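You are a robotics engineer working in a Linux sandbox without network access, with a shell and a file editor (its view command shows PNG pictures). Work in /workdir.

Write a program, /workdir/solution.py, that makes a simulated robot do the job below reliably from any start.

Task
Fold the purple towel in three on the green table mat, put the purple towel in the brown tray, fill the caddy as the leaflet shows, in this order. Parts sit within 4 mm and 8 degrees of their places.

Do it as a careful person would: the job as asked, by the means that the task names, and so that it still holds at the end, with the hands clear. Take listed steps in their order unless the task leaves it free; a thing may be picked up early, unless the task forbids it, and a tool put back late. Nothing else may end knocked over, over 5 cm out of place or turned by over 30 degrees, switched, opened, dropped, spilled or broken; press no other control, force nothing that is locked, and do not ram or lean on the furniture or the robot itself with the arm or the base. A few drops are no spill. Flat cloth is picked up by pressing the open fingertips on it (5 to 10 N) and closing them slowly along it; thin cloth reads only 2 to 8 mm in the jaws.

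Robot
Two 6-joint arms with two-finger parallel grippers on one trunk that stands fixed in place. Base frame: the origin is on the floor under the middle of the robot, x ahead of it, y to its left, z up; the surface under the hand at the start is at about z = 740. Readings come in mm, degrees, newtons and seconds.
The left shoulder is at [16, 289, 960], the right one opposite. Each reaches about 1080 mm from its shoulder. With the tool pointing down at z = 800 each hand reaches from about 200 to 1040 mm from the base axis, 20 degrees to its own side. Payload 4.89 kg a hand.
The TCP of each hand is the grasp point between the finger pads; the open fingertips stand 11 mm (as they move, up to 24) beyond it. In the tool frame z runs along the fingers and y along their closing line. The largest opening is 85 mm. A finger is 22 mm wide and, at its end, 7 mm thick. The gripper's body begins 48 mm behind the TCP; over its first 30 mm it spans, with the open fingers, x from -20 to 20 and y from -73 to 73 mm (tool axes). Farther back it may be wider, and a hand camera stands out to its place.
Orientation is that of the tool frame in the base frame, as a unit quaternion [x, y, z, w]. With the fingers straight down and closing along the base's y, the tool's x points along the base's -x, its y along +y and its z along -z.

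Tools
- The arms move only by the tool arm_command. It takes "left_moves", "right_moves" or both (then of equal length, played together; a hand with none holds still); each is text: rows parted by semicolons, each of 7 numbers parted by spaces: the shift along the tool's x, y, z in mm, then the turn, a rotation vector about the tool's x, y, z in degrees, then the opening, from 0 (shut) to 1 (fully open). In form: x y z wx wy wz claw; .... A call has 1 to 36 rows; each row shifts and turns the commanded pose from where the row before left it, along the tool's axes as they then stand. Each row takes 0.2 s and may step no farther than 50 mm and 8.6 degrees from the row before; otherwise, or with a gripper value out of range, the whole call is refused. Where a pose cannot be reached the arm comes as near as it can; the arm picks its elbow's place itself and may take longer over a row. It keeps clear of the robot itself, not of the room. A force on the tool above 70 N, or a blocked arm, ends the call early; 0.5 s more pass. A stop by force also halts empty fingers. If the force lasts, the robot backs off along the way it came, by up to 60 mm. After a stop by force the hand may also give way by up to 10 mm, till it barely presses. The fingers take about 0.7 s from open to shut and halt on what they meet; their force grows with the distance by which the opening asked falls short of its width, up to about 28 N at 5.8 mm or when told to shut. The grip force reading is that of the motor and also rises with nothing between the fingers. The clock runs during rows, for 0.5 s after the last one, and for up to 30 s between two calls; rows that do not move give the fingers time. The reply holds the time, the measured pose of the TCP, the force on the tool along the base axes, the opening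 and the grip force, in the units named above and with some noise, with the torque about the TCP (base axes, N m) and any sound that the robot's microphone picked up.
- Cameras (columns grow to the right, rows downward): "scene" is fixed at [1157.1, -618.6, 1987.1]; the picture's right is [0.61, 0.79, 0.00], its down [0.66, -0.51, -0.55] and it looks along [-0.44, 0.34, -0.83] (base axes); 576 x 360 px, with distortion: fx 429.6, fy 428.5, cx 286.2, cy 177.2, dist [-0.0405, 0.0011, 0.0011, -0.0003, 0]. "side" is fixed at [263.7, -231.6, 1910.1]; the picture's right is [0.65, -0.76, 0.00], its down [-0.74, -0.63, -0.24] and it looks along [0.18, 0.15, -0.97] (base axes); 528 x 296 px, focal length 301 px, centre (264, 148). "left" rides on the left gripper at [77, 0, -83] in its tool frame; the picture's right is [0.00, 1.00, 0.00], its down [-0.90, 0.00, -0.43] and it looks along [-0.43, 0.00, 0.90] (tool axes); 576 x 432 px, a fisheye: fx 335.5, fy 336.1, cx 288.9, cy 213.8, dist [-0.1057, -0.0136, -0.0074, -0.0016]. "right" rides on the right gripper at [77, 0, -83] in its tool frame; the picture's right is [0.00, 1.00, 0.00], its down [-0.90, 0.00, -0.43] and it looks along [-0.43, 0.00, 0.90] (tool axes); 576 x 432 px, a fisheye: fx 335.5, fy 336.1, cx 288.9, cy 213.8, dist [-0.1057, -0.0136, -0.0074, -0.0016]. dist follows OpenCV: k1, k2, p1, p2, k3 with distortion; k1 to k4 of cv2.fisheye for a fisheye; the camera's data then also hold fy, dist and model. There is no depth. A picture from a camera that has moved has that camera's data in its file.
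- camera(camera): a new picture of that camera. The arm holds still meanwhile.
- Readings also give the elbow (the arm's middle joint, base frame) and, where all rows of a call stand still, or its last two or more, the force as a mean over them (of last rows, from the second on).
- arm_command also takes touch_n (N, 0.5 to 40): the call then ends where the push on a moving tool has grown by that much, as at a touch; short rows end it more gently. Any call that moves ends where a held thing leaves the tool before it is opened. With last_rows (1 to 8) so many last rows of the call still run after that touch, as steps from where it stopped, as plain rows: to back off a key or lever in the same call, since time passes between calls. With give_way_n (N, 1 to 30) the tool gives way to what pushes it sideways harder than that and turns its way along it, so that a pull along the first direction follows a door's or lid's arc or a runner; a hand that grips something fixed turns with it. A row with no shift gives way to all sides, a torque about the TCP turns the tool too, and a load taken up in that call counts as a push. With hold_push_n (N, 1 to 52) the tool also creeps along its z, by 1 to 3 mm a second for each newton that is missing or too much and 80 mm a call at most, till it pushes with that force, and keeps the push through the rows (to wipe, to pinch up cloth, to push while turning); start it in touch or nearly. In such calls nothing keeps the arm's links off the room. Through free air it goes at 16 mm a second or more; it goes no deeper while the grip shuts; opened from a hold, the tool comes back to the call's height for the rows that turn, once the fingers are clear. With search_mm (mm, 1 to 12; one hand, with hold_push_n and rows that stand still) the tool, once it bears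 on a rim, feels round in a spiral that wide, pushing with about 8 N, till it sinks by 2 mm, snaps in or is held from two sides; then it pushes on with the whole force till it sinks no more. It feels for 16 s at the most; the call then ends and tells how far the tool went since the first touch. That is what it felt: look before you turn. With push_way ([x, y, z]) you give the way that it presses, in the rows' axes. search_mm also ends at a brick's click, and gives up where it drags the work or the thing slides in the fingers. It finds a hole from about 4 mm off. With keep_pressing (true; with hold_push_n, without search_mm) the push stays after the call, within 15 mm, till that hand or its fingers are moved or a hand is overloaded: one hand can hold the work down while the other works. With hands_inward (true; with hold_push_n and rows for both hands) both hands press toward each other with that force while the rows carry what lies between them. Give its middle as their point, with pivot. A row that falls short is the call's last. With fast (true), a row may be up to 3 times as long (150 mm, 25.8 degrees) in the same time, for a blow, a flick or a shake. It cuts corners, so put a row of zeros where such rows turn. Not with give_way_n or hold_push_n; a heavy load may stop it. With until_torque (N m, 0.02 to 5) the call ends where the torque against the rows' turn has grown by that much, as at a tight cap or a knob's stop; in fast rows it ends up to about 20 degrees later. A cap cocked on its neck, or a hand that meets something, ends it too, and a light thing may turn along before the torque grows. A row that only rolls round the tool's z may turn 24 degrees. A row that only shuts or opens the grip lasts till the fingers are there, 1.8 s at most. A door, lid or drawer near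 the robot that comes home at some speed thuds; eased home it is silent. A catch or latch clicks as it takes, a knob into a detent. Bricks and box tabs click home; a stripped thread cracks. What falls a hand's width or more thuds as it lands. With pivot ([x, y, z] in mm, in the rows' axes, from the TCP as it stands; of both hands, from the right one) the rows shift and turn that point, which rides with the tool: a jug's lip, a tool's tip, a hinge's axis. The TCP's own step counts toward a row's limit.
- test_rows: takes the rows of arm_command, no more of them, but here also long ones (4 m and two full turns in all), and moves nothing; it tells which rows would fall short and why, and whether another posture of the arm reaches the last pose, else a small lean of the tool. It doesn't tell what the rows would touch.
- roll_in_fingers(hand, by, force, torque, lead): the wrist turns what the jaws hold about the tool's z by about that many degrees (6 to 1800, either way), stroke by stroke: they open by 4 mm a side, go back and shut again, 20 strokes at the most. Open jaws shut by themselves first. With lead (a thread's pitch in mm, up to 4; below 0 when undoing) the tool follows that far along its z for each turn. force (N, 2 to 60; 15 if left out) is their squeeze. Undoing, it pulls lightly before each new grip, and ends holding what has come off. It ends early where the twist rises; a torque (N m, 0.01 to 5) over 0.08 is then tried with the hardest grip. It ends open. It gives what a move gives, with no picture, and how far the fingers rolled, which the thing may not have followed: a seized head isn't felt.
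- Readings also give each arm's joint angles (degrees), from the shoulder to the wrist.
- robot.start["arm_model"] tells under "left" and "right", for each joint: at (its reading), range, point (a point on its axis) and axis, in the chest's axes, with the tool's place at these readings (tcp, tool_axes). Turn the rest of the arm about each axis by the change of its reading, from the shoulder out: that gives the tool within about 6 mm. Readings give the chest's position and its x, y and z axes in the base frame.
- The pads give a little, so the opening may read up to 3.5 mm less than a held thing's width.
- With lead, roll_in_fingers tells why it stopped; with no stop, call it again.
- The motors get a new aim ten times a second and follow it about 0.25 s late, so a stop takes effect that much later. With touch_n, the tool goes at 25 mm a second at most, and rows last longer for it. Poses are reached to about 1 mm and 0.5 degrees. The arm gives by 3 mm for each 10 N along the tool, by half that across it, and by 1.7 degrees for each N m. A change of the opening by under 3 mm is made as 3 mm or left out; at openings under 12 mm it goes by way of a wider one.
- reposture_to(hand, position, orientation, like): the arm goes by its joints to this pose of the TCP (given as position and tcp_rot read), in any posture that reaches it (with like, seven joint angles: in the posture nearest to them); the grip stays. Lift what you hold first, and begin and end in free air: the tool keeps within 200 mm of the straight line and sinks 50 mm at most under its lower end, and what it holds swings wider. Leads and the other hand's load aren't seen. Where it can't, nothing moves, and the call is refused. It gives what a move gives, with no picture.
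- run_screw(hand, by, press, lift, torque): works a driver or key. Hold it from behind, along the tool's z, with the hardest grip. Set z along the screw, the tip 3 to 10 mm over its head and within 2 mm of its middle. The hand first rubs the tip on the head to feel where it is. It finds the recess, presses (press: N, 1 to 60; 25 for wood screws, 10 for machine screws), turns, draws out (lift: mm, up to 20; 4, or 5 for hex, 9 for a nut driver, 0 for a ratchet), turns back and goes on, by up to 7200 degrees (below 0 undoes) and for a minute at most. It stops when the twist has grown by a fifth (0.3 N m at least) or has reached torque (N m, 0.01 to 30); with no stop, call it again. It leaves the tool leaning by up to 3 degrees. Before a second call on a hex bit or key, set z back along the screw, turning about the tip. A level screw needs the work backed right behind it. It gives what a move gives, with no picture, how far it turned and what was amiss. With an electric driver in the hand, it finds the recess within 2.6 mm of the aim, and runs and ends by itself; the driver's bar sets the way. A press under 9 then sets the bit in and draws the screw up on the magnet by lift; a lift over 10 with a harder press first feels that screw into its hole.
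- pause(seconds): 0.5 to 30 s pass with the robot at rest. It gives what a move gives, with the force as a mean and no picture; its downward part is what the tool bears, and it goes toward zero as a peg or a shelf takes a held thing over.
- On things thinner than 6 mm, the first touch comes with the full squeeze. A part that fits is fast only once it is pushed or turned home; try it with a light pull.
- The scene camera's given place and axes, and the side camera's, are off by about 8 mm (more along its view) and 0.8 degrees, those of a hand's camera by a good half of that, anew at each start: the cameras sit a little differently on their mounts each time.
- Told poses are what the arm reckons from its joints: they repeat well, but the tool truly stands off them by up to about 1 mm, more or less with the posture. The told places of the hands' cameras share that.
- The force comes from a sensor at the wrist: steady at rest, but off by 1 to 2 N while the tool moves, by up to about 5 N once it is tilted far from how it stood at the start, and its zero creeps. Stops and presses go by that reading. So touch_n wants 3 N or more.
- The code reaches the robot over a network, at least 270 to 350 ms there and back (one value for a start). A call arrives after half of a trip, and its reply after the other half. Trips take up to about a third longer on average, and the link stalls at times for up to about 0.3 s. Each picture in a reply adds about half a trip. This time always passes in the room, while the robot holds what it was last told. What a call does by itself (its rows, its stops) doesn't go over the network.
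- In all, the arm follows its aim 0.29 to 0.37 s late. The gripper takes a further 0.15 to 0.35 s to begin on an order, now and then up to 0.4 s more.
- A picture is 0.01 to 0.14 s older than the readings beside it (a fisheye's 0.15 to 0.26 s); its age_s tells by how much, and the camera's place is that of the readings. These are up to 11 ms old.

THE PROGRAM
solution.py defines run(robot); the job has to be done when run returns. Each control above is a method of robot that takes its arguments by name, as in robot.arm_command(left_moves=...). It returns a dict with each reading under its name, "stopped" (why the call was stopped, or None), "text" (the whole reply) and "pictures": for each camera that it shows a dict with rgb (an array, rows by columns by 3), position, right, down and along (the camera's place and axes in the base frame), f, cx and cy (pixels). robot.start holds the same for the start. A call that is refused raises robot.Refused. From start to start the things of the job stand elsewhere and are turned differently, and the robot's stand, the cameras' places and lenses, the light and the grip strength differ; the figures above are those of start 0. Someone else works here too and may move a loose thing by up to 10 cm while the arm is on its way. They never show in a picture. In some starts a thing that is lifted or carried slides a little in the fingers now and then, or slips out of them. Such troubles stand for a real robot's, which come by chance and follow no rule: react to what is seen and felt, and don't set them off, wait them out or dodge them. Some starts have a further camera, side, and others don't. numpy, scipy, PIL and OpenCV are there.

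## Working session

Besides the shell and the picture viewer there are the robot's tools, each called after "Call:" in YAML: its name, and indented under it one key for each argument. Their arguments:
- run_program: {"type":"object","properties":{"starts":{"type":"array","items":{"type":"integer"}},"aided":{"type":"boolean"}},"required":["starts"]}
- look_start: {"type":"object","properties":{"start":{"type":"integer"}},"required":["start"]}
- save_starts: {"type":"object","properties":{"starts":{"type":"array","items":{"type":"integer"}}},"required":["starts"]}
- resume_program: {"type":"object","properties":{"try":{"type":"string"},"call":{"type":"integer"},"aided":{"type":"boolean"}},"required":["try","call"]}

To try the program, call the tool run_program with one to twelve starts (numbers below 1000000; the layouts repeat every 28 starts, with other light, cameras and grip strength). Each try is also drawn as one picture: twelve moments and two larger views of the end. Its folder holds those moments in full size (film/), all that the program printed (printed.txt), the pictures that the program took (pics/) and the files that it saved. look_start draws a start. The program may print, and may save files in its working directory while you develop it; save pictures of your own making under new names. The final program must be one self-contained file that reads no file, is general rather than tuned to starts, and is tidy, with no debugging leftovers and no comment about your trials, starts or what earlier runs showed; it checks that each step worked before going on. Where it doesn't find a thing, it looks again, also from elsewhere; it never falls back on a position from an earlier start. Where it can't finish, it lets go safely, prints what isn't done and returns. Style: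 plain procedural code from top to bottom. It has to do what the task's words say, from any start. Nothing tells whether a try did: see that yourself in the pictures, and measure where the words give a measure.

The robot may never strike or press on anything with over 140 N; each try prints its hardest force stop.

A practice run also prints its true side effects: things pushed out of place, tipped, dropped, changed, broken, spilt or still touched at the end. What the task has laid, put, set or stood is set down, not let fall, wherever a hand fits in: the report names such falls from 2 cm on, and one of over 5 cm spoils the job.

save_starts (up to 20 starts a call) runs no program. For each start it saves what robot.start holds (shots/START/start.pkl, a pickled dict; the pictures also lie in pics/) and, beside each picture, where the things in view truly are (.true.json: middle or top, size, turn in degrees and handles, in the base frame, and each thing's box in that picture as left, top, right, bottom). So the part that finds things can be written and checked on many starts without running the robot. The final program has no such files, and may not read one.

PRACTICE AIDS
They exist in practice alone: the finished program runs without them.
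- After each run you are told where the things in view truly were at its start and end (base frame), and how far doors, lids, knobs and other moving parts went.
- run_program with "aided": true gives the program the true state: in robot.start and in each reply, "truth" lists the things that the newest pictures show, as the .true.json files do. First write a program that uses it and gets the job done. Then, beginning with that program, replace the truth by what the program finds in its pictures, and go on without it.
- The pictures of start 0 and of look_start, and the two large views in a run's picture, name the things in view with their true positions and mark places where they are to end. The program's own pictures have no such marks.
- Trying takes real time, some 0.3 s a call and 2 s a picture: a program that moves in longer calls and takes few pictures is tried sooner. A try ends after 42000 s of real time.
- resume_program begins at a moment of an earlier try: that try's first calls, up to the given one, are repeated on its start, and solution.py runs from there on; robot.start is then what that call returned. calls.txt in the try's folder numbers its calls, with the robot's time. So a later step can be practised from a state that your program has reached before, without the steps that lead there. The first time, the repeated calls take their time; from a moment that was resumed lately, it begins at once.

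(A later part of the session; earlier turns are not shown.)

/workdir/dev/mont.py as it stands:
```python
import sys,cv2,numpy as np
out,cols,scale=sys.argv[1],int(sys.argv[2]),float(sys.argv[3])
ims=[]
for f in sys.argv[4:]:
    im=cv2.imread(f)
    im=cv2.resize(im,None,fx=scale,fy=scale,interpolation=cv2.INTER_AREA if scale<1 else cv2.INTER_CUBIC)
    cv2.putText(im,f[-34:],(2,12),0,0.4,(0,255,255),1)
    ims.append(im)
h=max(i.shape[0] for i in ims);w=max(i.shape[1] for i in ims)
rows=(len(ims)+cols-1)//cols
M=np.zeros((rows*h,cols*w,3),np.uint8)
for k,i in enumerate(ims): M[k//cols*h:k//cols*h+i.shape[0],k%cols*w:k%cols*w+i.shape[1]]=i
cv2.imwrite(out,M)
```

View /workdir/runs/092_start8893/film.png

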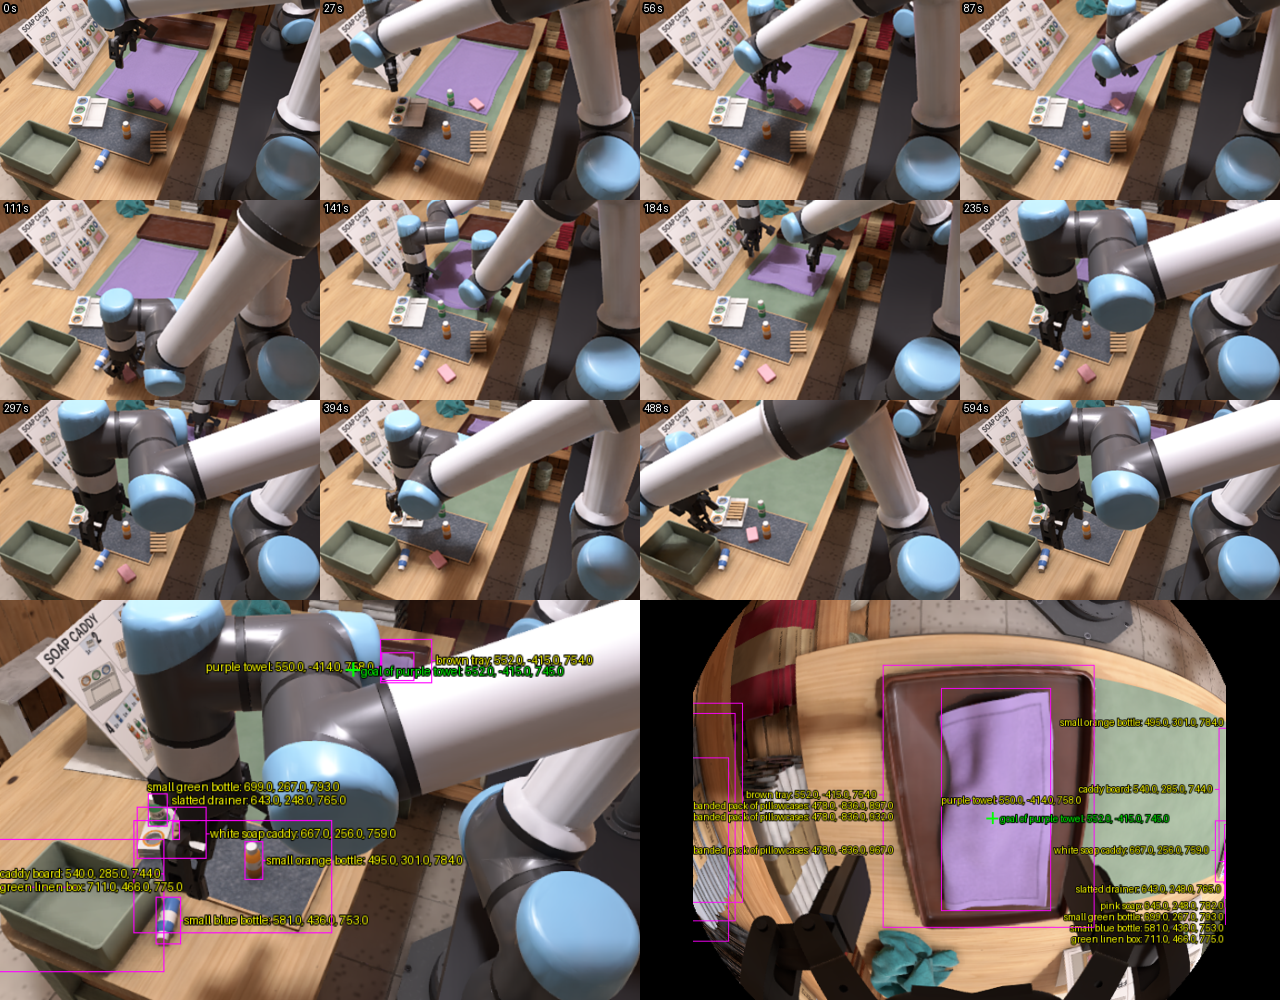

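```bash
cd /workdir && cat src/p6_parts.py
```

```text
# ---------------------------------------------------------------- room round the gripper

def bodies(*left_out):
    return np.vstack([placed(pose, MODELS[name]["body"]) for name, pose in state["things"].items()
                      if name not in left_out])


def hand_gap(pose, opening, points):
    """The least distance from the gripper to any of these points."""
    boxes = gripper_boxes(opening)
    near = placed(inverse(pose), points[np.linalg.norm(points - pose[0], axis=1) < 190])
    outside = np.maximum(boxes[:, :1] - near, near - boxes[:, 1:])
    return (np.linalg.norm(outside.clip(0), axis=2) + outside.max(2).clip(None, 0)).min(initial=99)


def gripper_points(pose, opening):
    return placed(pose, np.vstack([grid(*(np.linspace(low, high, int((high - low) / 10) + 2) for low, high in box.T))
                                   for box in gripper_boxes(opening)]))


def height_above_table(pose, opening):
    return pose[0][2] + (gripper_boxes(opening) * pose[1][2]).min(1).sum(1).min() - TABLE


def backed(pose, distance):
    return pose[0] - distance * pose[1][:, 2], pose[1]


def hover(pose):
    """The pose from which the hand comes straight in."""
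    return backed(pose, max(70, (CLEAR - pose[0][2]) / -pose[1][2, 2]))


def cheapest(options, hands, left_out, passed=()):
    """Of options (cost, tool pose, width, opening, ...) the best one with room for arm and gripper, and its hand."""
    everything, loose = bodies(*left_out), bodies(*left_out, "board", *passed)
    best, least = (None, None), np.inf
    for option in sorted(options, key=lambda option: option[0]):
        cost, pose, closed, opening = option[:4]
        if cost >= least:
            break
        for hand in hands:
            room = min(arm_room({hand: station, other(hand): rest_pose(other(hand))})
                       for station in (pose, hover(pose), (at_height(pose[0], CLEAR), pose[1])))
            if room < 0 or height_above_table(pose, closed) < 1 or hand_gap(pose, closed, everything) < 0.5:
                continue
            gap = min(hand_gap(backed(pose, distance), opening, loose) for distance in (0, 35, 70))
            total = cost + 60 * (hand != hands[0]) + 3 * max(0, 14 - gap) + 0.1 * max(0, 20 - room) ** 2
            if gap > 2 and total < least:
                best, least = (hand, option), total
    return best


# ---------------------------------------------------------------- picking up

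STRAIGHT = {0: 0, 12: 15, -12: 15, 25: 40, -25: 40}  # leans of the tool, with their costs
ASLANT = {50: 0, 42: 10, 90: 150, -90: 150}  # the first two leave room to turn a flat part by a right angle


def flat_holds(name, pose):
    """Holds on the drainer or soap: (fingertips' place, up, closing line, width, leans)."""
    lengthwise, across, top = pose[1].T * (-1 if posture(pose) == "upturned" else 1)
    upright = posture(pose) == "upright"
    centre, rise = placed(pose, MODELS[name]["body"].mean(0)), 1 if name == "drainer" and upright else -3.5
    sides = [(across, 52)] if name == "drainer" else [(across, 36), (lengthwise, 56)]
    ups = (top, -top) if name == "soap" and posture(pose) == "tipped" else (top,)
    return [(centre + rise * up, up, sign * y, closed, STRAIGHT if upright else ASLANT)
            for up in ups for y, closed in sides for sign in (1, -1)]


def bottle_holds(pose):
    _, across, axis = pose[1].T
    if posture(pose) == "upright":
        return [(placed(pose, 30 * UP), axis, turn(yaw * axis) @ across, 26, STRAIGHT) for yaw in range(0, 360, 15)]
    y = unit(np.cross(UP, axis))
    up, leans = np.cross(axis, y), {50: 0, 42: 10, 25: 160, 0: 150, -25: 160}
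    return [(placed(pose, 32 * UP) - depth * up, up, sign * y, 26,
             {sign * lean: cost + 5 * (8 - depth) for lean, cost in leans.items()})
            for sign in (1, -1) for depth in (8, 4)]


def grasps(name, pose=None):
    """Ways to take a part as it lies, or in another pose: (cost, tool pose, width between the pads, opening)."""
    pose = pose or state["things"][name]
    holds, rolls = (bottle_holds(pose), (0,)) if name in RINGS else (flat_holds(name, pose), (0, 7, -7))
    options = []
    for tips, up, y, closed, leans in holds:
        for (lean, cost), roll in itertools.product(leans.items(), rolls):
            z = turn(lean * y) @ -up
            R = np.c_[np.cross(y, z), y, z] @ turn([roll, 0, 0])
            p = tips + 11 * abs(np.sin(np.radians(lean))) * up - tip_reach(closed) * R[:, 2]
            cost += 0.08 * abs(heading(-R[:, 0]) + 20) + 0.3 * closed + 6 * abs(roll)
            cost += 90 * sum(ramp(angle_between(y, tried), 30, 0) for place, tried in state["failed"][name]
                             if np.linalg.norm(place - pose[0]) < 10)
            options += [(cost + extra, (p, R), closed, closed + spare) for spare, extra in ((22, 0), (10, 15), (4, 90))]
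    return options


def reach_in(name, hand, pose, opening):
    """Come along the fingers to a grasp, if the part still lies there. True if they got round it untouched."""
    part = state["things"][name]
    depth = tip_reach(opening) - placed(inverse(pose), placed(part, MODELS[name]["body"]))[:, 2].min()
    if travel({hand: (*hover(pose), opening)}) or move({hand: [to(*backed(pose, depth + 22))]}, 16):
        return False
    settle([hand])
    seen, share = fit([picture(hand)], MODELS[name], part, np.eye(6, 2) * 2, (5, 2.5, 1.2))
    log("   last look", share, seen[0] - part[0])  #DEV
    if share < 0.3 or np.linalg.norm(seen[0] - part[0]) > 4 + len(state["failed"][name]):
        return False
    touched = move({hand: [to(*backed(pose, 8)), to(*pose, rows=4)]}, 5, touch_n=5)
    return not touched or (pose[0] - measured(hand)[0]) @ pose[1][:, 2] < 3


def withdraw(hand, opening):
    """Open the fingers that far and draw them straight out."""
    pose = aim(hand)[:2]
    move({hand: [to(opening=opening), to(rows=2), to(*backed(pose, 12), rows=3), to(*hover(pose))]}, 25)


def squared_grip(name, grip):
    """A part's pose in the tool frame once the pads have centred and squared it. The soap's nearer face is its top."""
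    R, centre = grip[1], MODELS[name]["body"].mean(0)
    if name in RINGS:
        R = turn(swing(R[:, 2], unit(R[:, 2] * (1, 0, 1)))) @ R
    else:
        side = R[:, abs(R[1]).argmax()]
        R = turn(swing(side, np.array([0, np.sign(side[1]), 0]))) @ R
    if name == "soap" and R[2, 2] > 0:
        R = R @ turn([180, 0, 0])
    return placed(grip, centre) * (1, 0, 1) - R @ centre, R


def close_views(name, hand="left", yaw=-30):
    make_way(hand)
    return look(hand, middle(name), 200, yaw, -30) + look(hand, middle(name), 190, yaw, 8)


def found_again(name, views):
    """Bring a part's pose up to date, wherever it lies by now. True if that is about where it was expected."""
    expected = middle(name)
    if track(views, name):
        return np.linalg.norm(middle(name) - expected) < 25
    search(name, expected)
    return False


def pick(name):
    """Take a part. Returns the hand, the part's pose in its tool frame and its width there; or None."""
    hand, option = cheapest(grasps(name), HANDS, [name])
    log("PICK", name, hand, option and (option[0], option[1][1][:, 2], heading(-option[1][1][:, 0]), option[2:]))  #DEV
    if not hand or not found_again(name, close_views(name, hand, heading(np.cross(option[1][1][:, 1], UP)))):
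        return None
    hand, option = cheapest(grasps(name), [hand], [name])
    if not hand:
        return None
    _, pose, closed, opening = option
    around = reach_in(name, hand, pose, opening)
    if around:
        move({hand: [to(opening=closed + 4, rows=2), to(opening=closed - 9, rows=4), to(rows=3)]})
    if not around or not closed - 5 < width(hand) < closed + 2:
        log("GRASP FAILED", around, width(hand))  #DEV
        state["failed"][name].append((state["things"][name][0], pose[1][:, 1]))
        withdraw(hand, opening)
        return None
    state["held"][hand] = name
    return hand, squared_grip(name, compose(inverse(measured(hand)), state["things"][name])), closed


# ---------------------------------------------------------------- putting down

def homes(name):
    """The poses that the leaflet gives a part, with their costs."""
    caddy = state["things"]["caddy"]
    if name in RINGS:
        return [(0, compose(caddy, (RINGS[name] - SOCKET_DEPTH * UP, turn(yaw * UP)))) for yaw in range(0, 360, 15)]
    return [(0, compose(caddy, (RECESS + 16 * (name == "soap") * UP, turn(yaw * UP)))) for yaw in (0, 180)]


def in_the_way(points):
    return state["lanes"].query(points)[0].min() < 10


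def free_spots(name, rest=LEVEL_POSE):
    """Poses with room to park a part, on the board or on the table beside it, with their costs; the best first."""
    board, body = state["things"]["board"], placed(rest, MODELS[name]["body"])
    neighbours, radius = cKDTree(bodies(name, "board")[:, :2]), np.linalg.norm(body[:, :2], axis=1).max()
    envelope = np.vstack([circle(radius + 4, z) for z in (0, body[:, 2].max())])
    spots = []
    for spot in grid(range(-130, 131, 13), range(-156, 157, 13), [0]):
        inside = min(155 - abs(spot[0]), 90 - abs(spot[1]))
        p = placed(board, spot + 8 * UP * (inside > 0))
        room = neighbours.query(p[:2])[0] - radius
        flat = inside > 6 + 0.7 * radius or inside < -8 - radius
        if flat and room > 14 and not in_the_way(p + envelope):
            if min(arm_room({"left": (p + 45 * UP, down(yaw))}) for yaw in (-90, 0)) > 10:
                off_board = (inside < 0) * (12 if p[1] > board[0][1] else 60)
                spots.append((max(0, 45 - room) + 0.03 * np.linalg.norm(p - middle(name)) + off_board, p))
    return [(cost, compose((p, turn(yaw * UP)), rest)) for cost, p in sorted(spots, key=lambda spot: spot[0])[:40]
            for yaw in range(0, 360, 30)]


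def handier_spots(name, hand):
    """Poses from which a held part can be righted with a new grip: a bottle lying another way, a flat part on end."""
    R, body = state["things"][name][1], MODELS[name]["body"]
    if name in RINGS:
        R = turn(-heading(R[:, 2]) * UP) @ R
        R = turn(swing(R[:, 2], np.eye(3)[0])) @ R
    else:
        R = turn(swing(max(circle(1, 0, 4), key=lambda side: aim(hand)[1][:, 2] @ R @ side), -UP))
    spots = free_spots(name, (-at_height(R @ body.mean(0), (body @ R[2]).min()), R))
    handy = ((cost, pose) for cost, pose in spots
             if cheapest([option for option in grasps(name, pose) if option[0] < 100], ["left"], [name])[0])
    return list(itertools.islice(handy, 30))


def parking_place(name, hold):
    return (choose_place(name, *hold, free_spots(name)) or choose_place(name, *hold, handier_spots(name, hold[0]))
            or state["things"][name])


def choose_place(name, hand, grip, closed, targets, passed=()):
    """The best of these poses for a held part, and the opening to let it go with."""
    options = []
    for cost, target in targets:
        pose = compose(target, inverse(grip))
        lean = angle_between(pose[1][:, 2], -UP)
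        cost += 0.2 * lean + 0.05 * np.linalg.norm(turn_vector(aim(hand)[1].T @ pose[1]))
        if lean < 53:
            options.append((cost, pose, closed, closed + 10, target))
    option = cheapest(options, [hand], [name], passed)[1]
    return option and option[4]


def carry(name, hand, grip, goal):
    """Bring a held part to a pose, no higher than it takes to pass over the others. True if it's still held."""
    goals, others, held = {hand: (*goal, aim(hand)[2])}, bodies(name), placed(grip, MODELS[name]["body"])
    tree, squeezed = cKDTree(others), width(hand)
    for floor in np.arange(aim(hand)[0][2] + 25, CLEAR + 60, 10):
        routes = plan_travel(goals, floor)
        if routes and all(tree.query(placed(pose, held))[0].min() > 16 and hand_gap(pose, squeezed, others) > 10
                          and placed(pose, held)[:, 2].min() > TABLE + 22 for pose in routes[hand][1:]):
            break
    return not travel(goals, floor) and width(hand) > squeezed - 3


def seen_in_hand(view, name, tool, grip):
    """The pose of a held part, which may have slid down or turned between the pads."""
    (p, R), (x, y, z), pads = compose(tool, grip), tool[1].T, backed(tool, -12)[0]
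    lever = np.radians(np.cross(y, p - pads))
    freedom = np.c_[np.r_[x, 0, 0, 0], np.r_[0.3 * y, 0, 0, 0], np.r_[2 * z, 0, 0, 0], np.r_[2 * lever, 2 * y]]
    guesses = [compose((pads - slid * UP, turn(angle * y)), (p - pads, R))
               for slid, angle in ((0, 0), (6, 0), (12, 0), (0, 15), (0, -15))]
    fits = [fit([view], MODELS[name], guess, freedom, (5, 3, 1.5, 0.8)) for guess in guesses]
    seen, share = max(fits, key=lambda result: result[1] + 0.15 * (result is fits[0]))
    log("   in hand", share, (seen[0] - p) @ tool[1], turn_vector(seen[1] @ R.T) @ tool[1]); log_found(name, (p, R), "felt"); log_found(name, seen, "seen")  #DEV
    return seen if share > 0.45 and np.linalg.norm(seen[0] - p) > 1.2 else (p, R)


def recheck(name, hand, grip, target, at_home):
    """Look at the part in the fingers and at the caddy under it. Returns grip and target, or None if amiss."""
    settle([hand])
    view, tool, caddy = picture(hand), measured(hand), state["things"]["caddy"]
    note(name, seen_in_hand(view, name, tool, grip))
    if at_home and not caddy_stayed([view], 0.55 - 0.08 * state["doubts"]):
        state["doubts"] += 1
        return None
    target = compose(state["things"]["caddy"], compose(inverse(caddy), target))
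    return compose(inverse(tool), state["things"][name]), target


def set_down(name, hand, grip, closed, target, at_home):
    """Lower the held part till it bears on its place, feeling for the seat if it lands on a rim, and let go."""
    pose = compose(target, inverse(grip))
    normal = state["things"]["caddy"][1][:, 2] if at_home else UP
    rim = at_home * (SOCKET_DEPTH if name in RINGS else 4.5 * (name == "drainer"))
    move({hand: [to(pose[0] + (rim + 7) * normal, pose[1], rows=2), to(rows=2)]}, 14)
    touched = move({hand: [to(pose[0] - (3 if at_home else 9) * normal)]}, 2, touch_n=4)
    high = (measured(hand)[0] - pose[0]) @ normal
    log("   set down", bool(touched), high)  #DEV
    if touched and rim and high > 0.6 * rim:
        move({hand: [to(rows=3)]}, hold_push_n=6, search_mm=4, push_way=list(-normal @ pose[1]))
        log("   searched", (measured(hand)[0] - pose[0]))  #DEV
    state["things"][name] = compose(measured(hand), grip)
    move({hand: [to(measured(hand)[0] + 0.2 * normal)]})
    withdraw(hand, closed + (3.5 if at_home and name == "drainer" else 10))
    state["held"][hand] = None


def deliver(name, hold, to_home):
    """Bring a held part home or to a free spot. True if it was set down in the caddy.

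    A part that is not upright is first righted on a free spot.
    """
    hand, grip, closed = hold
    ready = to_home and posture(state["things"][name]) == "upright"
    target = ready and choose_place(name, *hold, homes(name), ("caddy", "drainer"))
    for at_home in (True, False)[not target:]:
        target = target if at_home else parking_place(name, hold)
        pose = compose(target, inverse(grip))
        log("PLACE", name, at_home, target[0], pose[1][:, 2], heading(-pose[1][:, 0]))  #DEV
        if not carry(name, hand, grip, (pose[0] + 28 * UP, pose[1])):
            break
        checked = recheck(name, hand, grip, target, at_home)
        if checked:
            set_down(name, hand, checked[0], closed, checked[1], at_home)
            return at_home
    log("CARRY FAILED")  #DEV
    state["things"][name] = compose(measured(hand), grip)
    let_go(hand)
    return False


def shift_part(name, to_home):
    """One attempt to move a part. True if it was set down in the caddy; if parked or lost, see where it lies now."""
    hold = pick(name)
    if not hold:
        return False
    if deliver(name, hold, to_home):
        return True
    found_again(name, close_views(name, hold[0]))
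    return False


def let_go(hand):
    """Set down whatever the hand holds, open it and raise it."""
    if state["held"][hand] and width(hand) > aim(hand)[2] + 2:
        move({hand: [to(at_height(aim(hand)[0], TABLE + 20))]}, 4, touch_n=5)
    withdraw(hand, min(85, width(hand) + 16))
    state["held"][hand] = None


def can_take(name):
    return bool(cheapest(grasps(name), HANDS, [name])[0])


def first_to_move(name):
    """A part itself if it can be taken as it lies, or else the loose neighbour that is most in the hand's way."""
    if not can_take(name):
        found_again(name, close_views(name))
    if can_take(name):
        return name
    loose = [part for part in PARTS if part in state["things"] and part not in {name, *state["home"]}]
    option = cheapest(grasps(name), HANDS, [name, *loose])[1]
    part = None
    if option:
        lane = np.vstack([gripper_points(backed(option[1], distance), option[3]) for distance in (0, 70)])
        state["lanes"] = cKDTree(np.vstack([state["lanes"].data, lane]))
        loose.sort(key=lambda part: np.linalg.norm(lane - middle(part), axis=1).min())
        part = next(filter(can_take, loose), None)
    require(part, f"no hand gets round the {TITLES.get(name, name)}")
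    return part


def clear(lanes):
    """Park the parts that lie at these points, the tall ones first."""
    state["lanes"] = cKDTree(lanes)
    for _ in range(12):
        names = [name for name in reversed(PARTS) if name in state["things"]
                 and in_the_way(placed(state["things"][name], MODELS[name]["body"]))]
        log("CLEAR", names)  #DEV
        if not names:
            return
        shift_part(first_to_move(max(names, key=lambda name: middle(name)[2])), False)
    require(False, "the parts that are in the way could not be put aside")


# ---------------------------------------------------------------- filling the caddy

def is_home(views, name, slack):
    """Whether these views show a part where the leaflet has it, within that slack to the side."""
    model, home = MODELS[name], homes(name)[0][1]
    above_rim = dict(model, pieces=model["pieces"][name in RINGS:])
    freedom = np.diag([3, 3, 3, 0.5, 0.5, 0.1] if name in RINGS else [3, 3, 3, 1.5, 1.5, 5])
    seen, share = fit(views, above_rim, home, freedom, (5, 3, 1.5))
    p, R = compose(inverse(home), seen)
    log("   home?", name, share, p, turn_vector(R)); log_found(name, seen, "seated")  #DEV
    sits = share > 0.5 and np.hypot(p[0], p[1]) < slack and abs(p[2]) < 3.5 and np.linalg.norm(turn_vector(R)) < 5
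    return sits and note(name, seen)


def fill_caddy():
    """Put in one part after the other, and after each see which of them sit in their places."""
    see_caddy()
    clear(gripper_points(compose(state["things"]["caddy"], (RECESS + 30 * UP, down())), 62))
    for attempt in range(18):
        name = next(name for name in PARTS if name not in state["home"])
        if name not in state["things"]:
            search(name, middle("board"))
        part = first_to_move(name)
        put_in = shift_part(part, part == name)
        views = see_caddy()
        if put_in:
            slack = min(3.2, 2.4 + 0.12 * attempt)
            hidden = {"drainer"} if "soap" in {name, *state["home"]} else set()
            state["home"] = hidden | {part for part in {name, *state["home"]} - hidden
                                      if is_home(views, part, slack) or is_home(close_views(part), part, slack)}
            if len(state["home"]) == len(PARTS):
                return
    require(False, f"the {TITLES.get(name, name)} does not sit in its place")
```

```bash
cd /workdir && cat src/p0_head.py src/p5_look.py src/p8_run.py; d=runs/092_start8893; ls $d/pics | grep png | sed -n '45,200p' | tr '\n' ' '
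```

```text
"""Fold the towel in three, lay it in the tray, then fill the soap caddy.

Lengths are in mm and angles in degrees. A pose is a pair (position, rotation matrix) in the base frame.
"""
import itertools

import cv2
import numpy as np
from scipy.optimize import least_squares
from scipy.spatial import ConvexHull, cKDTree
from scipy.spatial.transform import Rotation

HANDS = ("left", "right")
UP = np.array([0.0, 0.0, 1.0])
TABLE = 740.0
TABLE_END = 600.0  # to the right of the mat's middle; a shelf stands beyond it
CLEAR = TABLE + 135.0  # at this TCP height the empty fingers pass over every part

PARTS = ("drainer", "soap", "green", "blue", "orange")
TITLES = {colour: colour + " bottle" for colour in PARTS[2:]}

state = {}


def require(condition, trouble):
    if not condition:
        raise RuntimeError(trouble)


# ---------------------------------------------------------------- geometry

def unit(v):
    return v / np.linalg.norm(v, axis=-1, keepdims=True).clip(1e-9)


def turn(vector):
    return Rotation.from_rotvec(vector, degrees=True).as_matrix()


def turn_vector(R):
    return Rotation.from_matrix(R).as_rotvec(degrees=True)


def heading(v):
    return np.degrees(np.arctan2(v[1], v[0]))


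def angle_between(a, b):
    return np.degrees(np.arccos(np.clip(a @ b, -1, 1)))


def swing(a, b):
    """The shortest turn that takes direction a to direction b, as a rotation vector."""
    return unit(np.cross(a, b)) * angle_between(a, b)


def at_height(p, z):
    return np.array([p[0], p[1], z])


def down(yaw=0.0, tilt=0.0):
    """Fingers down; a positive tilt swings them away from the camera's side."""
    return turn(yaw * UP) @ turn([0, -tilt, 0]) @ np.diag([-1.0, 1.0, -1.0])


def grid(xs, ys, zs):
    return np.array(list(itertools.product(xs, ys, zs)), float)


def circle(radius, z=0.0, count=36):
    a = np.arange(count) * 2 * np.pi / count
    return np.c_[radius * np.cos(a), radius * np.sin(a), np.full(count, z)]


def placed(pose, points):
    return pose[0] + points @ pose[1].T


def compose(outer, inner):
    return placed(outer, inner[0]), outer[1] @ inner[1]


def inverse(pose):
    return -pose[0] @ pose[1], pose[1].T


def posture(pose):
    return "upright" if pose[1][2, 2] > 0.7 else "upturned" if pose[1][2, 2] < -0.7 else "tipped"


# ---------------------------------------------------------------- looking

def burnt_out(shot):
    return (shot["rgb"][..., 1] > 248).mean()


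def picture(hand):
    """A view from a hand's camera. The exposure wavers, so an overexposed picture is taken again."""
    shots = []
    while len(shots) < 6 and all(burnt_out(shot) > 0.1 for shot in shots):
        shots.append(state["robot"].camera(camera=hand)["pictures"][hand])
    shot = min(shots, key=burnt_out)
    if width(hand) > 84 and state["mount proof"][hand] < 0.79:
        calibrate(hand, shot)
    log_view({"pictures": {hand: shot}}, None, [round(float(burnt_out(s)), 2) for s in shots])  #DEV
    return make_view(shot, hand)


def look(hand, target, distance, yaw, tilt):
    """Picture a target from about this distance, yaw and tilt. Returns a list of that view, or an empty one."""
    changes = sorted(itertools.product(range(-90, 91, 15), range(-40, 41, 10)), key=lambda c: abs(c[0]) + 2 * abs(c[1]))
    for yaw_change, tilt_change in changes:
        R = down(yaw + yaw_change, tilt + tilt_change)
        sight = R @ unit(np.array([-0.22, 0, 1]))
        p = target - distance * sight - R @ (77, 0, -83)
        goal = {hand: (p + sight * max(0, CLEAR - p[2]) / sight[2], R, 85.0)}
        if -46 < tilt + tilt_change < 36 and arm_room({**state["aim"], **goal}) > 5 and plan_travel(goal, CLEAR):
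            travel(goal)
            return [picture(hand)]
    return []


def middle(name):
    return placed(state["things"][name], MODELS[name]["body"].mean(0))


def note(name, pose):
    """Remember where a thing was found, if it was."""
    if pose:
        state["things"][name] = pose
    return bool(pose)


def track(views, name, reach=130):
    """Find a thing again, about where it was last seen."""
    return bool(views) and note(name, detect(views, name, middle(name), (reach, reach), state["things"][name]))


def overview(centre):
    make_way("left")
    return [view for shift, yaw, tilt in (((0, 20, 0), -90, -12), ((-50, 0, 0), 0, -20), ((0, -20, 0), 80, -8))
            for view in look("left", centre + shift, 400, yaw, tilt)]


def search(name, centre):
    """Look for a thing about a place, then farther and farther from it, with either hand."""
    for shift in ((0, 0, 0), (-60, -250, 0), (-60, 200, 0), (0, -500, 0), (0, 450, 0)):
        target = at_height(centre, TABLE) + shift
        hand = min(HANDS, key=lambda h: abs(target[1] + 100 - state["base"][h][1]))
        make_way(hand)
        views = []
        for yaw in (-70, 70, 0):
            views += look(hand, target, 400, yaw, -28)
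            if len(views) > (name in PARTS) and note(name, detect(views, name, target, (300, 260))):
                return
    require(False, f"the {TITLES.get(name, name)} was not found")


def caddy_views():
    make_way("left")
    yaws = sorted((-80, 40), key=lambda yaw: abs(yaw - heading(-aim("left")[1][:, 0])))
    return [view for yaw in yaws for view in look("left", middle("caddy"), 240, yaw, 5)]


def without_parts(view):
    """A view with the parts blanked out."""
    hidden = np.any([silhouette(view, placed(pose, MODELS[name]["body"]))
                     for name, pose in state["things"].items() if name in PARTS], axis=0)
    return dict(view, rgb=np.where(hidden[..., None], np.float32(np.nan), view["rgb"]))


def caddy_stayed(views, proof=0.55):
    """Whether the caddy still stands about where it stood; if so, its place is brought up to date."""
    views, model, (p, R) = [without_parts(view) for view in views], MODELS["caddy"], state["things"]["caddy"]
    whole, freedom = dict(model, pieces=model["pieces"] + model["shell"]), np.diag([2, 2, 0.01, 0.01, 0.01, 1])
    fits = [fit(views, whole, (place, R), freedom, (2.5, 1.5, 1)) for place in (p, *(p + circle(4, 0, 6)))]
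    found, share = max(fits, key=lambda result: result[1] + 0.12 * (result is fits[0]))
    log("   caddy again", share, found[0] - state["things"]["caddy"][0]); log_found("caddy", found)  #DEV
    return share > proof and note("caddy", found)


def see_caddy():
    """Look at the caddy from two sides, wherever it stands by now. Returns the views."""
    views = caddy_views()
    if views and caddy_stayed(views):
        return views
    if not track(views, "caddy"):
        search("caddy", middle("caddy"))
    views = caddy_views()
    track(views, "caddy", 20)
    return views


def survey(centre):
    """Find the caddy, true up the left camera on its rings, and find the parts and what stands near them."""
    views = overview(centre)
    if not any(note("caddy", detect([view], "caddy", centre, (300, 260))) for view in views):
        search("caddy", centre)
    close = see_caddy()
    state["mount proof"]["left"] = 1.0
    note("caddy", fit(close + views, MODELS["caddy"], state["things"]["caddy"], np.eye(6) * 8, tune_mount=True)[0])
    log("mount", state["mount"]["left"].round(2).tolist()); log_found("caddy", state["things"]["caddy"])  #DEV
    for name in PARTS + ("board",):
        note(name, detect(views, name, centre, (300, 260)))
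    if "board" not in state["things"]:
        search("board", centre)
    beyond = at_height(middle("board"), TABLE) + (60, 190, 0)
    for yaw in (-90, -30, 30):
        views = look("left", beyond, 400, yaw, -12)
        if note("box", views and detect(views, "box", beyond, (220, 90))):
            break
    for name in PARTS:
        if name not in state["things"]:
            note(name, views and detect(views, name, beyond, (300, 160)))
# ---------------------------------------------------------------- the job

def begin(robot):
    start = robot.start
    start = dev_start(robot)  #DEV
    chest, axes = np.array(start["chest position"]), np.array(start["chest axes"])
    state.clear()
    state.update(robot=robot, reply=start, things={}, home=set(), doubts=0, failed={name: [] for name in PARTS})
    state["base"] = {hand: chest + np.array(start["arm_model"][hand]["point"][0]) @ axes for hand in HANDS}
    state["aim"] = {hand: (*measured(hand), min(width(hand), 85.0)) for hand in HANDS}
    state["table end"] = -np.inf
    state["held"] = dict.fromkeys(HANDS)
    state["mount"] = {hand: np.zeros(6) for hand in HANDS}
    state["mount proof"] = dict.fromkeys(HANDS, 0.5)
    state["gains"] = {hand: white_balance(start["pictures"][hand]["rgb"]) for hand in HANDS}


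def run(robot):
    begin(robot)
    steps = {"fold the towel": fold_towel, "put it in the tray": towel_to_tray, "fill the caddy": fill_caddy}
    try:
        for title in list(steps):
            steps[title]()
            del steps[title]
        print("Done: the towel lies folded in the tray and the caddy is filled.")
    except (RuntimeError, robot.Refused) as trouble:
        print(f"Stopped because {trouble}. Not done: {', '.join(steps)}.")
        log("STOPPED", trouble)  #DEV
        for hand in HANDS:
            if state["held"][hand]:
                let_go(hand)
    rest_both()
    final_report()  #DEV
187_left.png 192_left.png 197_left.png 205_left.png 207_left.png 209_left.png 211_left.png 216_left.png 223_left.png 226_left.png 228_left.png 230_left.png 231_left.png 232_left.png 233_left.png 235_left.png 237_left.png 242_left.png 249_left.png 251_left.png 254_left.png 256_left.png 258_left.png 260_left.png 264_left.png 268_left.png 270_left.png 272_left.png 274_left.png 276_left.png 278_left.png 281_left.png 283_left.png 287_left.png 292_left.png 300_left.png 302_left.png 304_left.png 306_left.png 310_left.png 316_left.png 323_left.png 325_left.png 327_left.png 330_left.png 332_left.png 334_left.png 336_left.png 338_left.png 
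```

```bash
cd /workdir && d=runs/092_start8893/pics; fs=""; for n in 211 216 223 226 228 230 237 242 249 251 254 256 260 264 268 272 334 338; do fs="$fs $d/${n}_left.png"; done; python3 dev/mont.py /tmp/m.png 5 0.66 $fs; cat src/p1_motion.py
```

```text
# ---------------------------------------------------------------- the arms' shape and reach

UPPER_ARM, FOREARM, WRIST_ASIDE, WRIST, TOOL = 425.0, 392.0, 134.0, 100.0, 242.0
LINK_RADII = np.array([60, 60, 50, 55, 40, 40, 40, 40, 22, 20, 14.0])


def other(hand):
    return HANDS[hand == "left"]


def tip_reach(opening):
    """How far the fingertips stand beyond the TCP."""
    return np.sqrt(57.15 ** 2 - (opening / 2 - 5.5) ** 2) - 33.15


def gripper_boxes(opening):
    """Boxes (low corner, high corner) round the fingers, knuckles, body and camera, in the tool frame."""
    tip, w = tip_reach(opening), opening / 2
    finger = [((-11, w, tip - 16), (11, w + 8, tip)), ((-11, w, tip - 42), (11, w + 14, tip - 16)),
              ((-19, w, tip - 80), (19, w + 31, tip - 42))]
    mirrored = [((a[0], -b[1], a[2]), (b[0], -a[1], b[2])) for a, b in finger]
    body = [((-20, -45, -80), (20, 45, -48)), ((-20, -70, -115), (20, 70, -66)),
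            ((-40, -42, -200), (40, 42, -78)), ((40, -20, -125), (100, 20, -76))]
    return np.array(finger + mirrored + body)


def arm_links(hand, p, R):
    """End points of the arm's links at a tool pose, from the base out; None where it is out of reach."""
    base, side = state["base"][hand], 1 if hand == "right" else -1
    x, y, z = R.T
    joint = p - TOOL * z
    away = np.hypot(*(joint - base)[:2])
    if away < 190:
        return None
    bearing = np.radians(heading(joint - base)) - side * np.arcsin(WRIST_ASIDE / away)
    out = np.array([np.cos(bearing), np.sin(bearing), 0])
    aside = side * np.array([-out[1], out[0], 0])
    axis = side * unit(np.cross(z, aside))
    wrist = joint - WRIST * axis - WRIST_ASIDE * aside
    span = np.linalg.norm(wrist - base)
    if not 125 < span < UPPER_ARM + FOREARM - 10 or abs(z @ aside) > 0.93 or angle_between(axis, -x) > 166:
        return None
    rise = np.arctan2((wrist - base)[2], (wrist - base) @ out)
    rise += np.arccos((UPPER_ARM ** 2 + span ** 2 - FOREARM ** 2) / (2 * UPPER_ARM * span))
    elbow = base + UPPER_ARM * (out * np.cos(rise) + UP * np.sin(rise))
    return np.array([(base - 200 * UP, base + 20 * UP), (base + 38 * aside, base + 145 * aside),
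                     (base + 138 * aside, elbow + 138 * aside), (elbow + 27 * aside, elbow + 147 * aside),
                     (elbow + 7 * aside, wrist + 7 * aside), (wrist - 13 * aside, wrist + 127 * aside),
                     (joint - 110 * axis, joint + 10 * axis), (joint - 20 * z, p - 110 * z),
                     (p - 63 * z - 50 * y, p - 63 * z + 50 * y), (p - 110 * z + 40 * x, p - 88 * z + 80 * x),
                     (p - 45 * y, p + 45 * y)])


def link_gaps(first, second):
    """The gap between every link of one arm and every link of another."""
    along = np.linspace(0, 1, 15)[:, None, None]
    offset = (first[:, 0] + along * (first[:, 1] - first[:, 0]))[:, :, None] - second[:, 0]
    way = second[:, 1] - second[:, 0]
    share = ((offset * way).sum(-1) / (way * way).sum(-1)).clip(0, 1)
    return np.linalg.norm(offset - share[..., None] * way, axis=-1).min(0) - LINK_RADII[:, None] - LINK_RADII


def arm_room(poses):
    """Spare room of the arms at these poses, to themselves, each other and the furniture; below 0 is too tight."""
    arms = [arm_links(hand, *pose[:2]) for hand, pose in poses.items()]
    if any(links is None for links in arms):
        return -1000.0
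    room = [link_gaps(*arms).min() - 28] if len(arms) == 2 else []
    for links in arms:
        gaps = link_gaps(links, links)
        room += [gaps[5:, :2].min() - 38, gaps[6:, 2].min() - 38, gaps[8:, 4].min() - 30,
                 links[5:7, :, 2].min() - TABLE - 135, links[6:, :, 0].min() - 175,
                 (links[2:, :, 1].min(1) - LINK_RADII[2:]).min() - state["table end"]]
    return min(room)


def within_reach(hand, p, R):
    """The pose with the tool's top leant toward the arm's base, as far as it takes to get there."""
    axis = unit(np.cross(UP, state["base"][hand] - p))
    leant = ((p, turn(angle * axis) @ R) for angle in range(0, 45, 3))
    return next((pose for pose in leant if arm_links(hand, *pose) is not None), (p, R))


# ---------------------------------------------------------------- moving

def measured(hand):
    reply = state["reply"]
    return np.array(reply[hand + "_position"], float), Rotation.from_quat(reply[hand + "_tcp_rot"]).as_matrix()


def width(hand):
    return state["reply"][hand + "_width"]


def aim(hand):
    return state["aim"][hand]


def to(p=None, R=None, opening=None, rows=1):
    """A waypoint; what is left out stays as it is."""
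    return p, R, opening, rows


def settle(hands=HANDS):
    """Let the arms come to rest and take up the commanded poses from the readings."""
    state["reply"] = state["robot"].pause(seconds=0.5)
    for hand in hands:
        p, R = measured(hand)
        push = -R[:, 2] @ np.array(state["reply"][hand + "_wrist_force"])
        state["aim"][hand] = (p + 0.3 * push * R[:, 2] * (push > 2), R, aim(hand)[2])


def interpolate(ways, step):
    """Cut the hands' waypoints into rows that are played together."""
    paths = {hand: [aim(hand)] for hand in ways}
    for leg in zip(*ways.values()):
        count, changes = 1, {}
        for hand, (p, R, opening, rows) in zip(ways, leg):
            p0, R0, opening0 = paths[hand][-1]
            changes[hand] = (np.zeros(3) if p is None else p - p0,
                             np.zeros(3) if R is None else turn_vector(R0.T @ R),
                             0 if opening is None else opening - opening0)
            sizes = np.linalg.norm(changes[hand][0]) / step, np.linalg.norm(changes[hand][1]) / 8.4
            count = max(count, rows, int(np.ceil(max(sizes))))
        for hand, (shift, twist, spread) in changes.items():
            p0, R0, opening0 = paths[hand][-1]
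            paths[hand] += [(p0 + s * shift, R0 @ turn(s * twist), opening0 + s * spread)
                            for s in np.arange(1, count + 1) / count]
    return paths


def row_text(path):
    rows = [(*R0.T @ (p - p0), *turn_vector(R0.T @ R), np.clip(opening / 85, 0, 1))
            for (p0, R0, _), (p, R, opening) in zip(path, path[1:])]
    return ";".join(" ".join(f"{value:.4f}" for value in row) for row in rows)


def move(ways, step=48.0, **options):
    """Take the hands through their waypoints. Returns why they stopped early, or None."""
    paths = interpolate(ways, step)
    for first in range(0, len(next(iter(paths.values()))) - 1, 36):
        pieces = {hand: path[first:first + 37] for hand, path in paths.items()}
        reply = state["robot"].arm_command(**{h + "_moves": row_text(piece) for h, piece in pieces.items()}, **options)
        state["reply"] = reply
        state["aim"].update({hand: piece[-1] for hand, piece in pieces.items()})
        why = "the arm was blocked or fell short" if "out of reach" in reply["text"] else reply["stopped"]
        log_move(pieces, options, why)  #DEV
        astray = any(np.linalg.norm(measured(hand)[0] - aim(hand)[0]) > 7 for hand in ways)
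        if why or astray or "hold_push_n" in options:
            settle(ways)
        if why:
            return why
    return None


def route(hand, goal, floor, bulge):
    """Poses from the hand's place to a goal: up, round the arm's base the way the wrist allows, and down."""
    base, ends = state["base"][hand], []
    for p, R in (aim(hand)[:2], goal[:2]):
        lean, bearing = swing(-UP, R[:, 2]), heading(p - base)
        wrist = heading(p - TOOL * R[:, 2] - base) + (15 if hand == "left" else -15)
        yaw = (heading(turn(-lean) @ -R[:, 0]) - wrist + 180) % 360 - 180 + wrist
        ends.append(np.r_[np.hypot(*(p - base)[:2]), bearing, max(p[2], floor), yaw, lean])
    poses = []
    for s in np.linspace(0, 1, 25):
        away, bearing, z, yaw, *lean = ends[0] + s * (ends[1] - ends[0])
        hump = np.sin(np.pi * s)
        p = base + turn(bearing * UP)[:, 0] * (away + bulge * hump)
        poses.append((at_height(p, z), turn(np.array(lean) * (1 - hump * min(1, abs(bulge) / 120))) @ down(yaw)))
    return poses


def thin_out(routes):
    """As few waypoints along the routes as keep each step within one row."""
    count = 1
    for poses in routes.values():
        pairs = list(zip(poses, poses[1:]))
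        far = max(np.linalg.norm(b[0] - a[0]) for a, b in pairs) / 47
        wide = max(np.linalg.norm(turn_vector(a[1].T @ b[1])) for a, b in pairs) / 8.2
        count = max(count, int(np.ceil(max(far, wide) * len(pairs))))
    ways = {hand: [] for hand in routes}
    for hand, poses in routes.items():
        for place in np.arange(count + 1) / count * (len(poses) - 1):
            i = min(int(place), len(poses) - 2)
            (p0, R0), (p1, R1), s = poses[i], poses[i + 1], place - i
            ways[hand].append((p0 + s * (p1 - p0), R0 @ turn(s * turn_vector(R0.T @ R1))))
    return ways


def plan_travel(goals, floor):
    """The most direct routes on which the arms have room all the way, or None."""
    choices = [[route(hand, goal, floor, bulge) for bulge in (0, 50, -50, 110, -110, -180)]
               for hand, goal in goals.items()]
    for routes in itertools.product(*choices):
        steps = [{**state["aim"], **dict(zip(goals, poses))} for poses in zip(*routes)]
        first, last = min(0, arm_room(steps[0])), max(-15, min(0, arm_room(steps[-1])))
        if all(arm_room(poses) >= min(last, first * (i < 12)) - 3 for i, poses in enumerate(steps)):
            return dict(zip(goals, routes))
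    return None


def travel(goals, floor=CLEAR):
    """Bring hands through free air to their goals (pose and opening). Returns why not, or None."""
    planned = plan_travel(goals, floor)
    if planned is None:
        log("NO WAY", {h: (g[0], g[1][:, 2], aim(h)[0]) for h, g in goals.items()})  #DEV
        return "no clear way"
    rises = any(aim(hand)[0][2] < floor - 1 for hand in goals)
    ways = {hand: [to(*poses[0])] * rises + [to(p, R, goals[hand][2]) for p, R in poses[1:]]
            + [to(*goals[hand][:3])] for hand, poses in thin_out(planned).items()}
    return move(ways)


def rest_pose(hand):
    """A pose beside the work, out of the other arm's way."""
    base = state["base"][hand]
    return np.array([base[0] + 380, max(base[1] * 1.1, state["table end"] + 205), TABLE + 260]), down(), 85.0


def rest_both():
    """Bring both hands to their rest poses, together or in turn. True if they got there."""
    goals = {hand: rest_pose(hand) for hand in HANDS}
    if travel(goals):
        for hand in HANDS + HANDS[:1]:
            travel({hand: goals[hand]})
    return all(np.linalg.norm(aim(hand)[0] - goals[hand][0]) < 20 for hand in HANDS)


def make_way(hand):
    """Send the other hand aside, so that this one has the table to itself."""
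    goal = rest_pose(other(hand))
    if np.linalg.norm(aim(other(hand))[0] - goal[0]) > 20 and travel({other(hand): goal}):
        require(rest_both(), "the arms are in each other's way")
```

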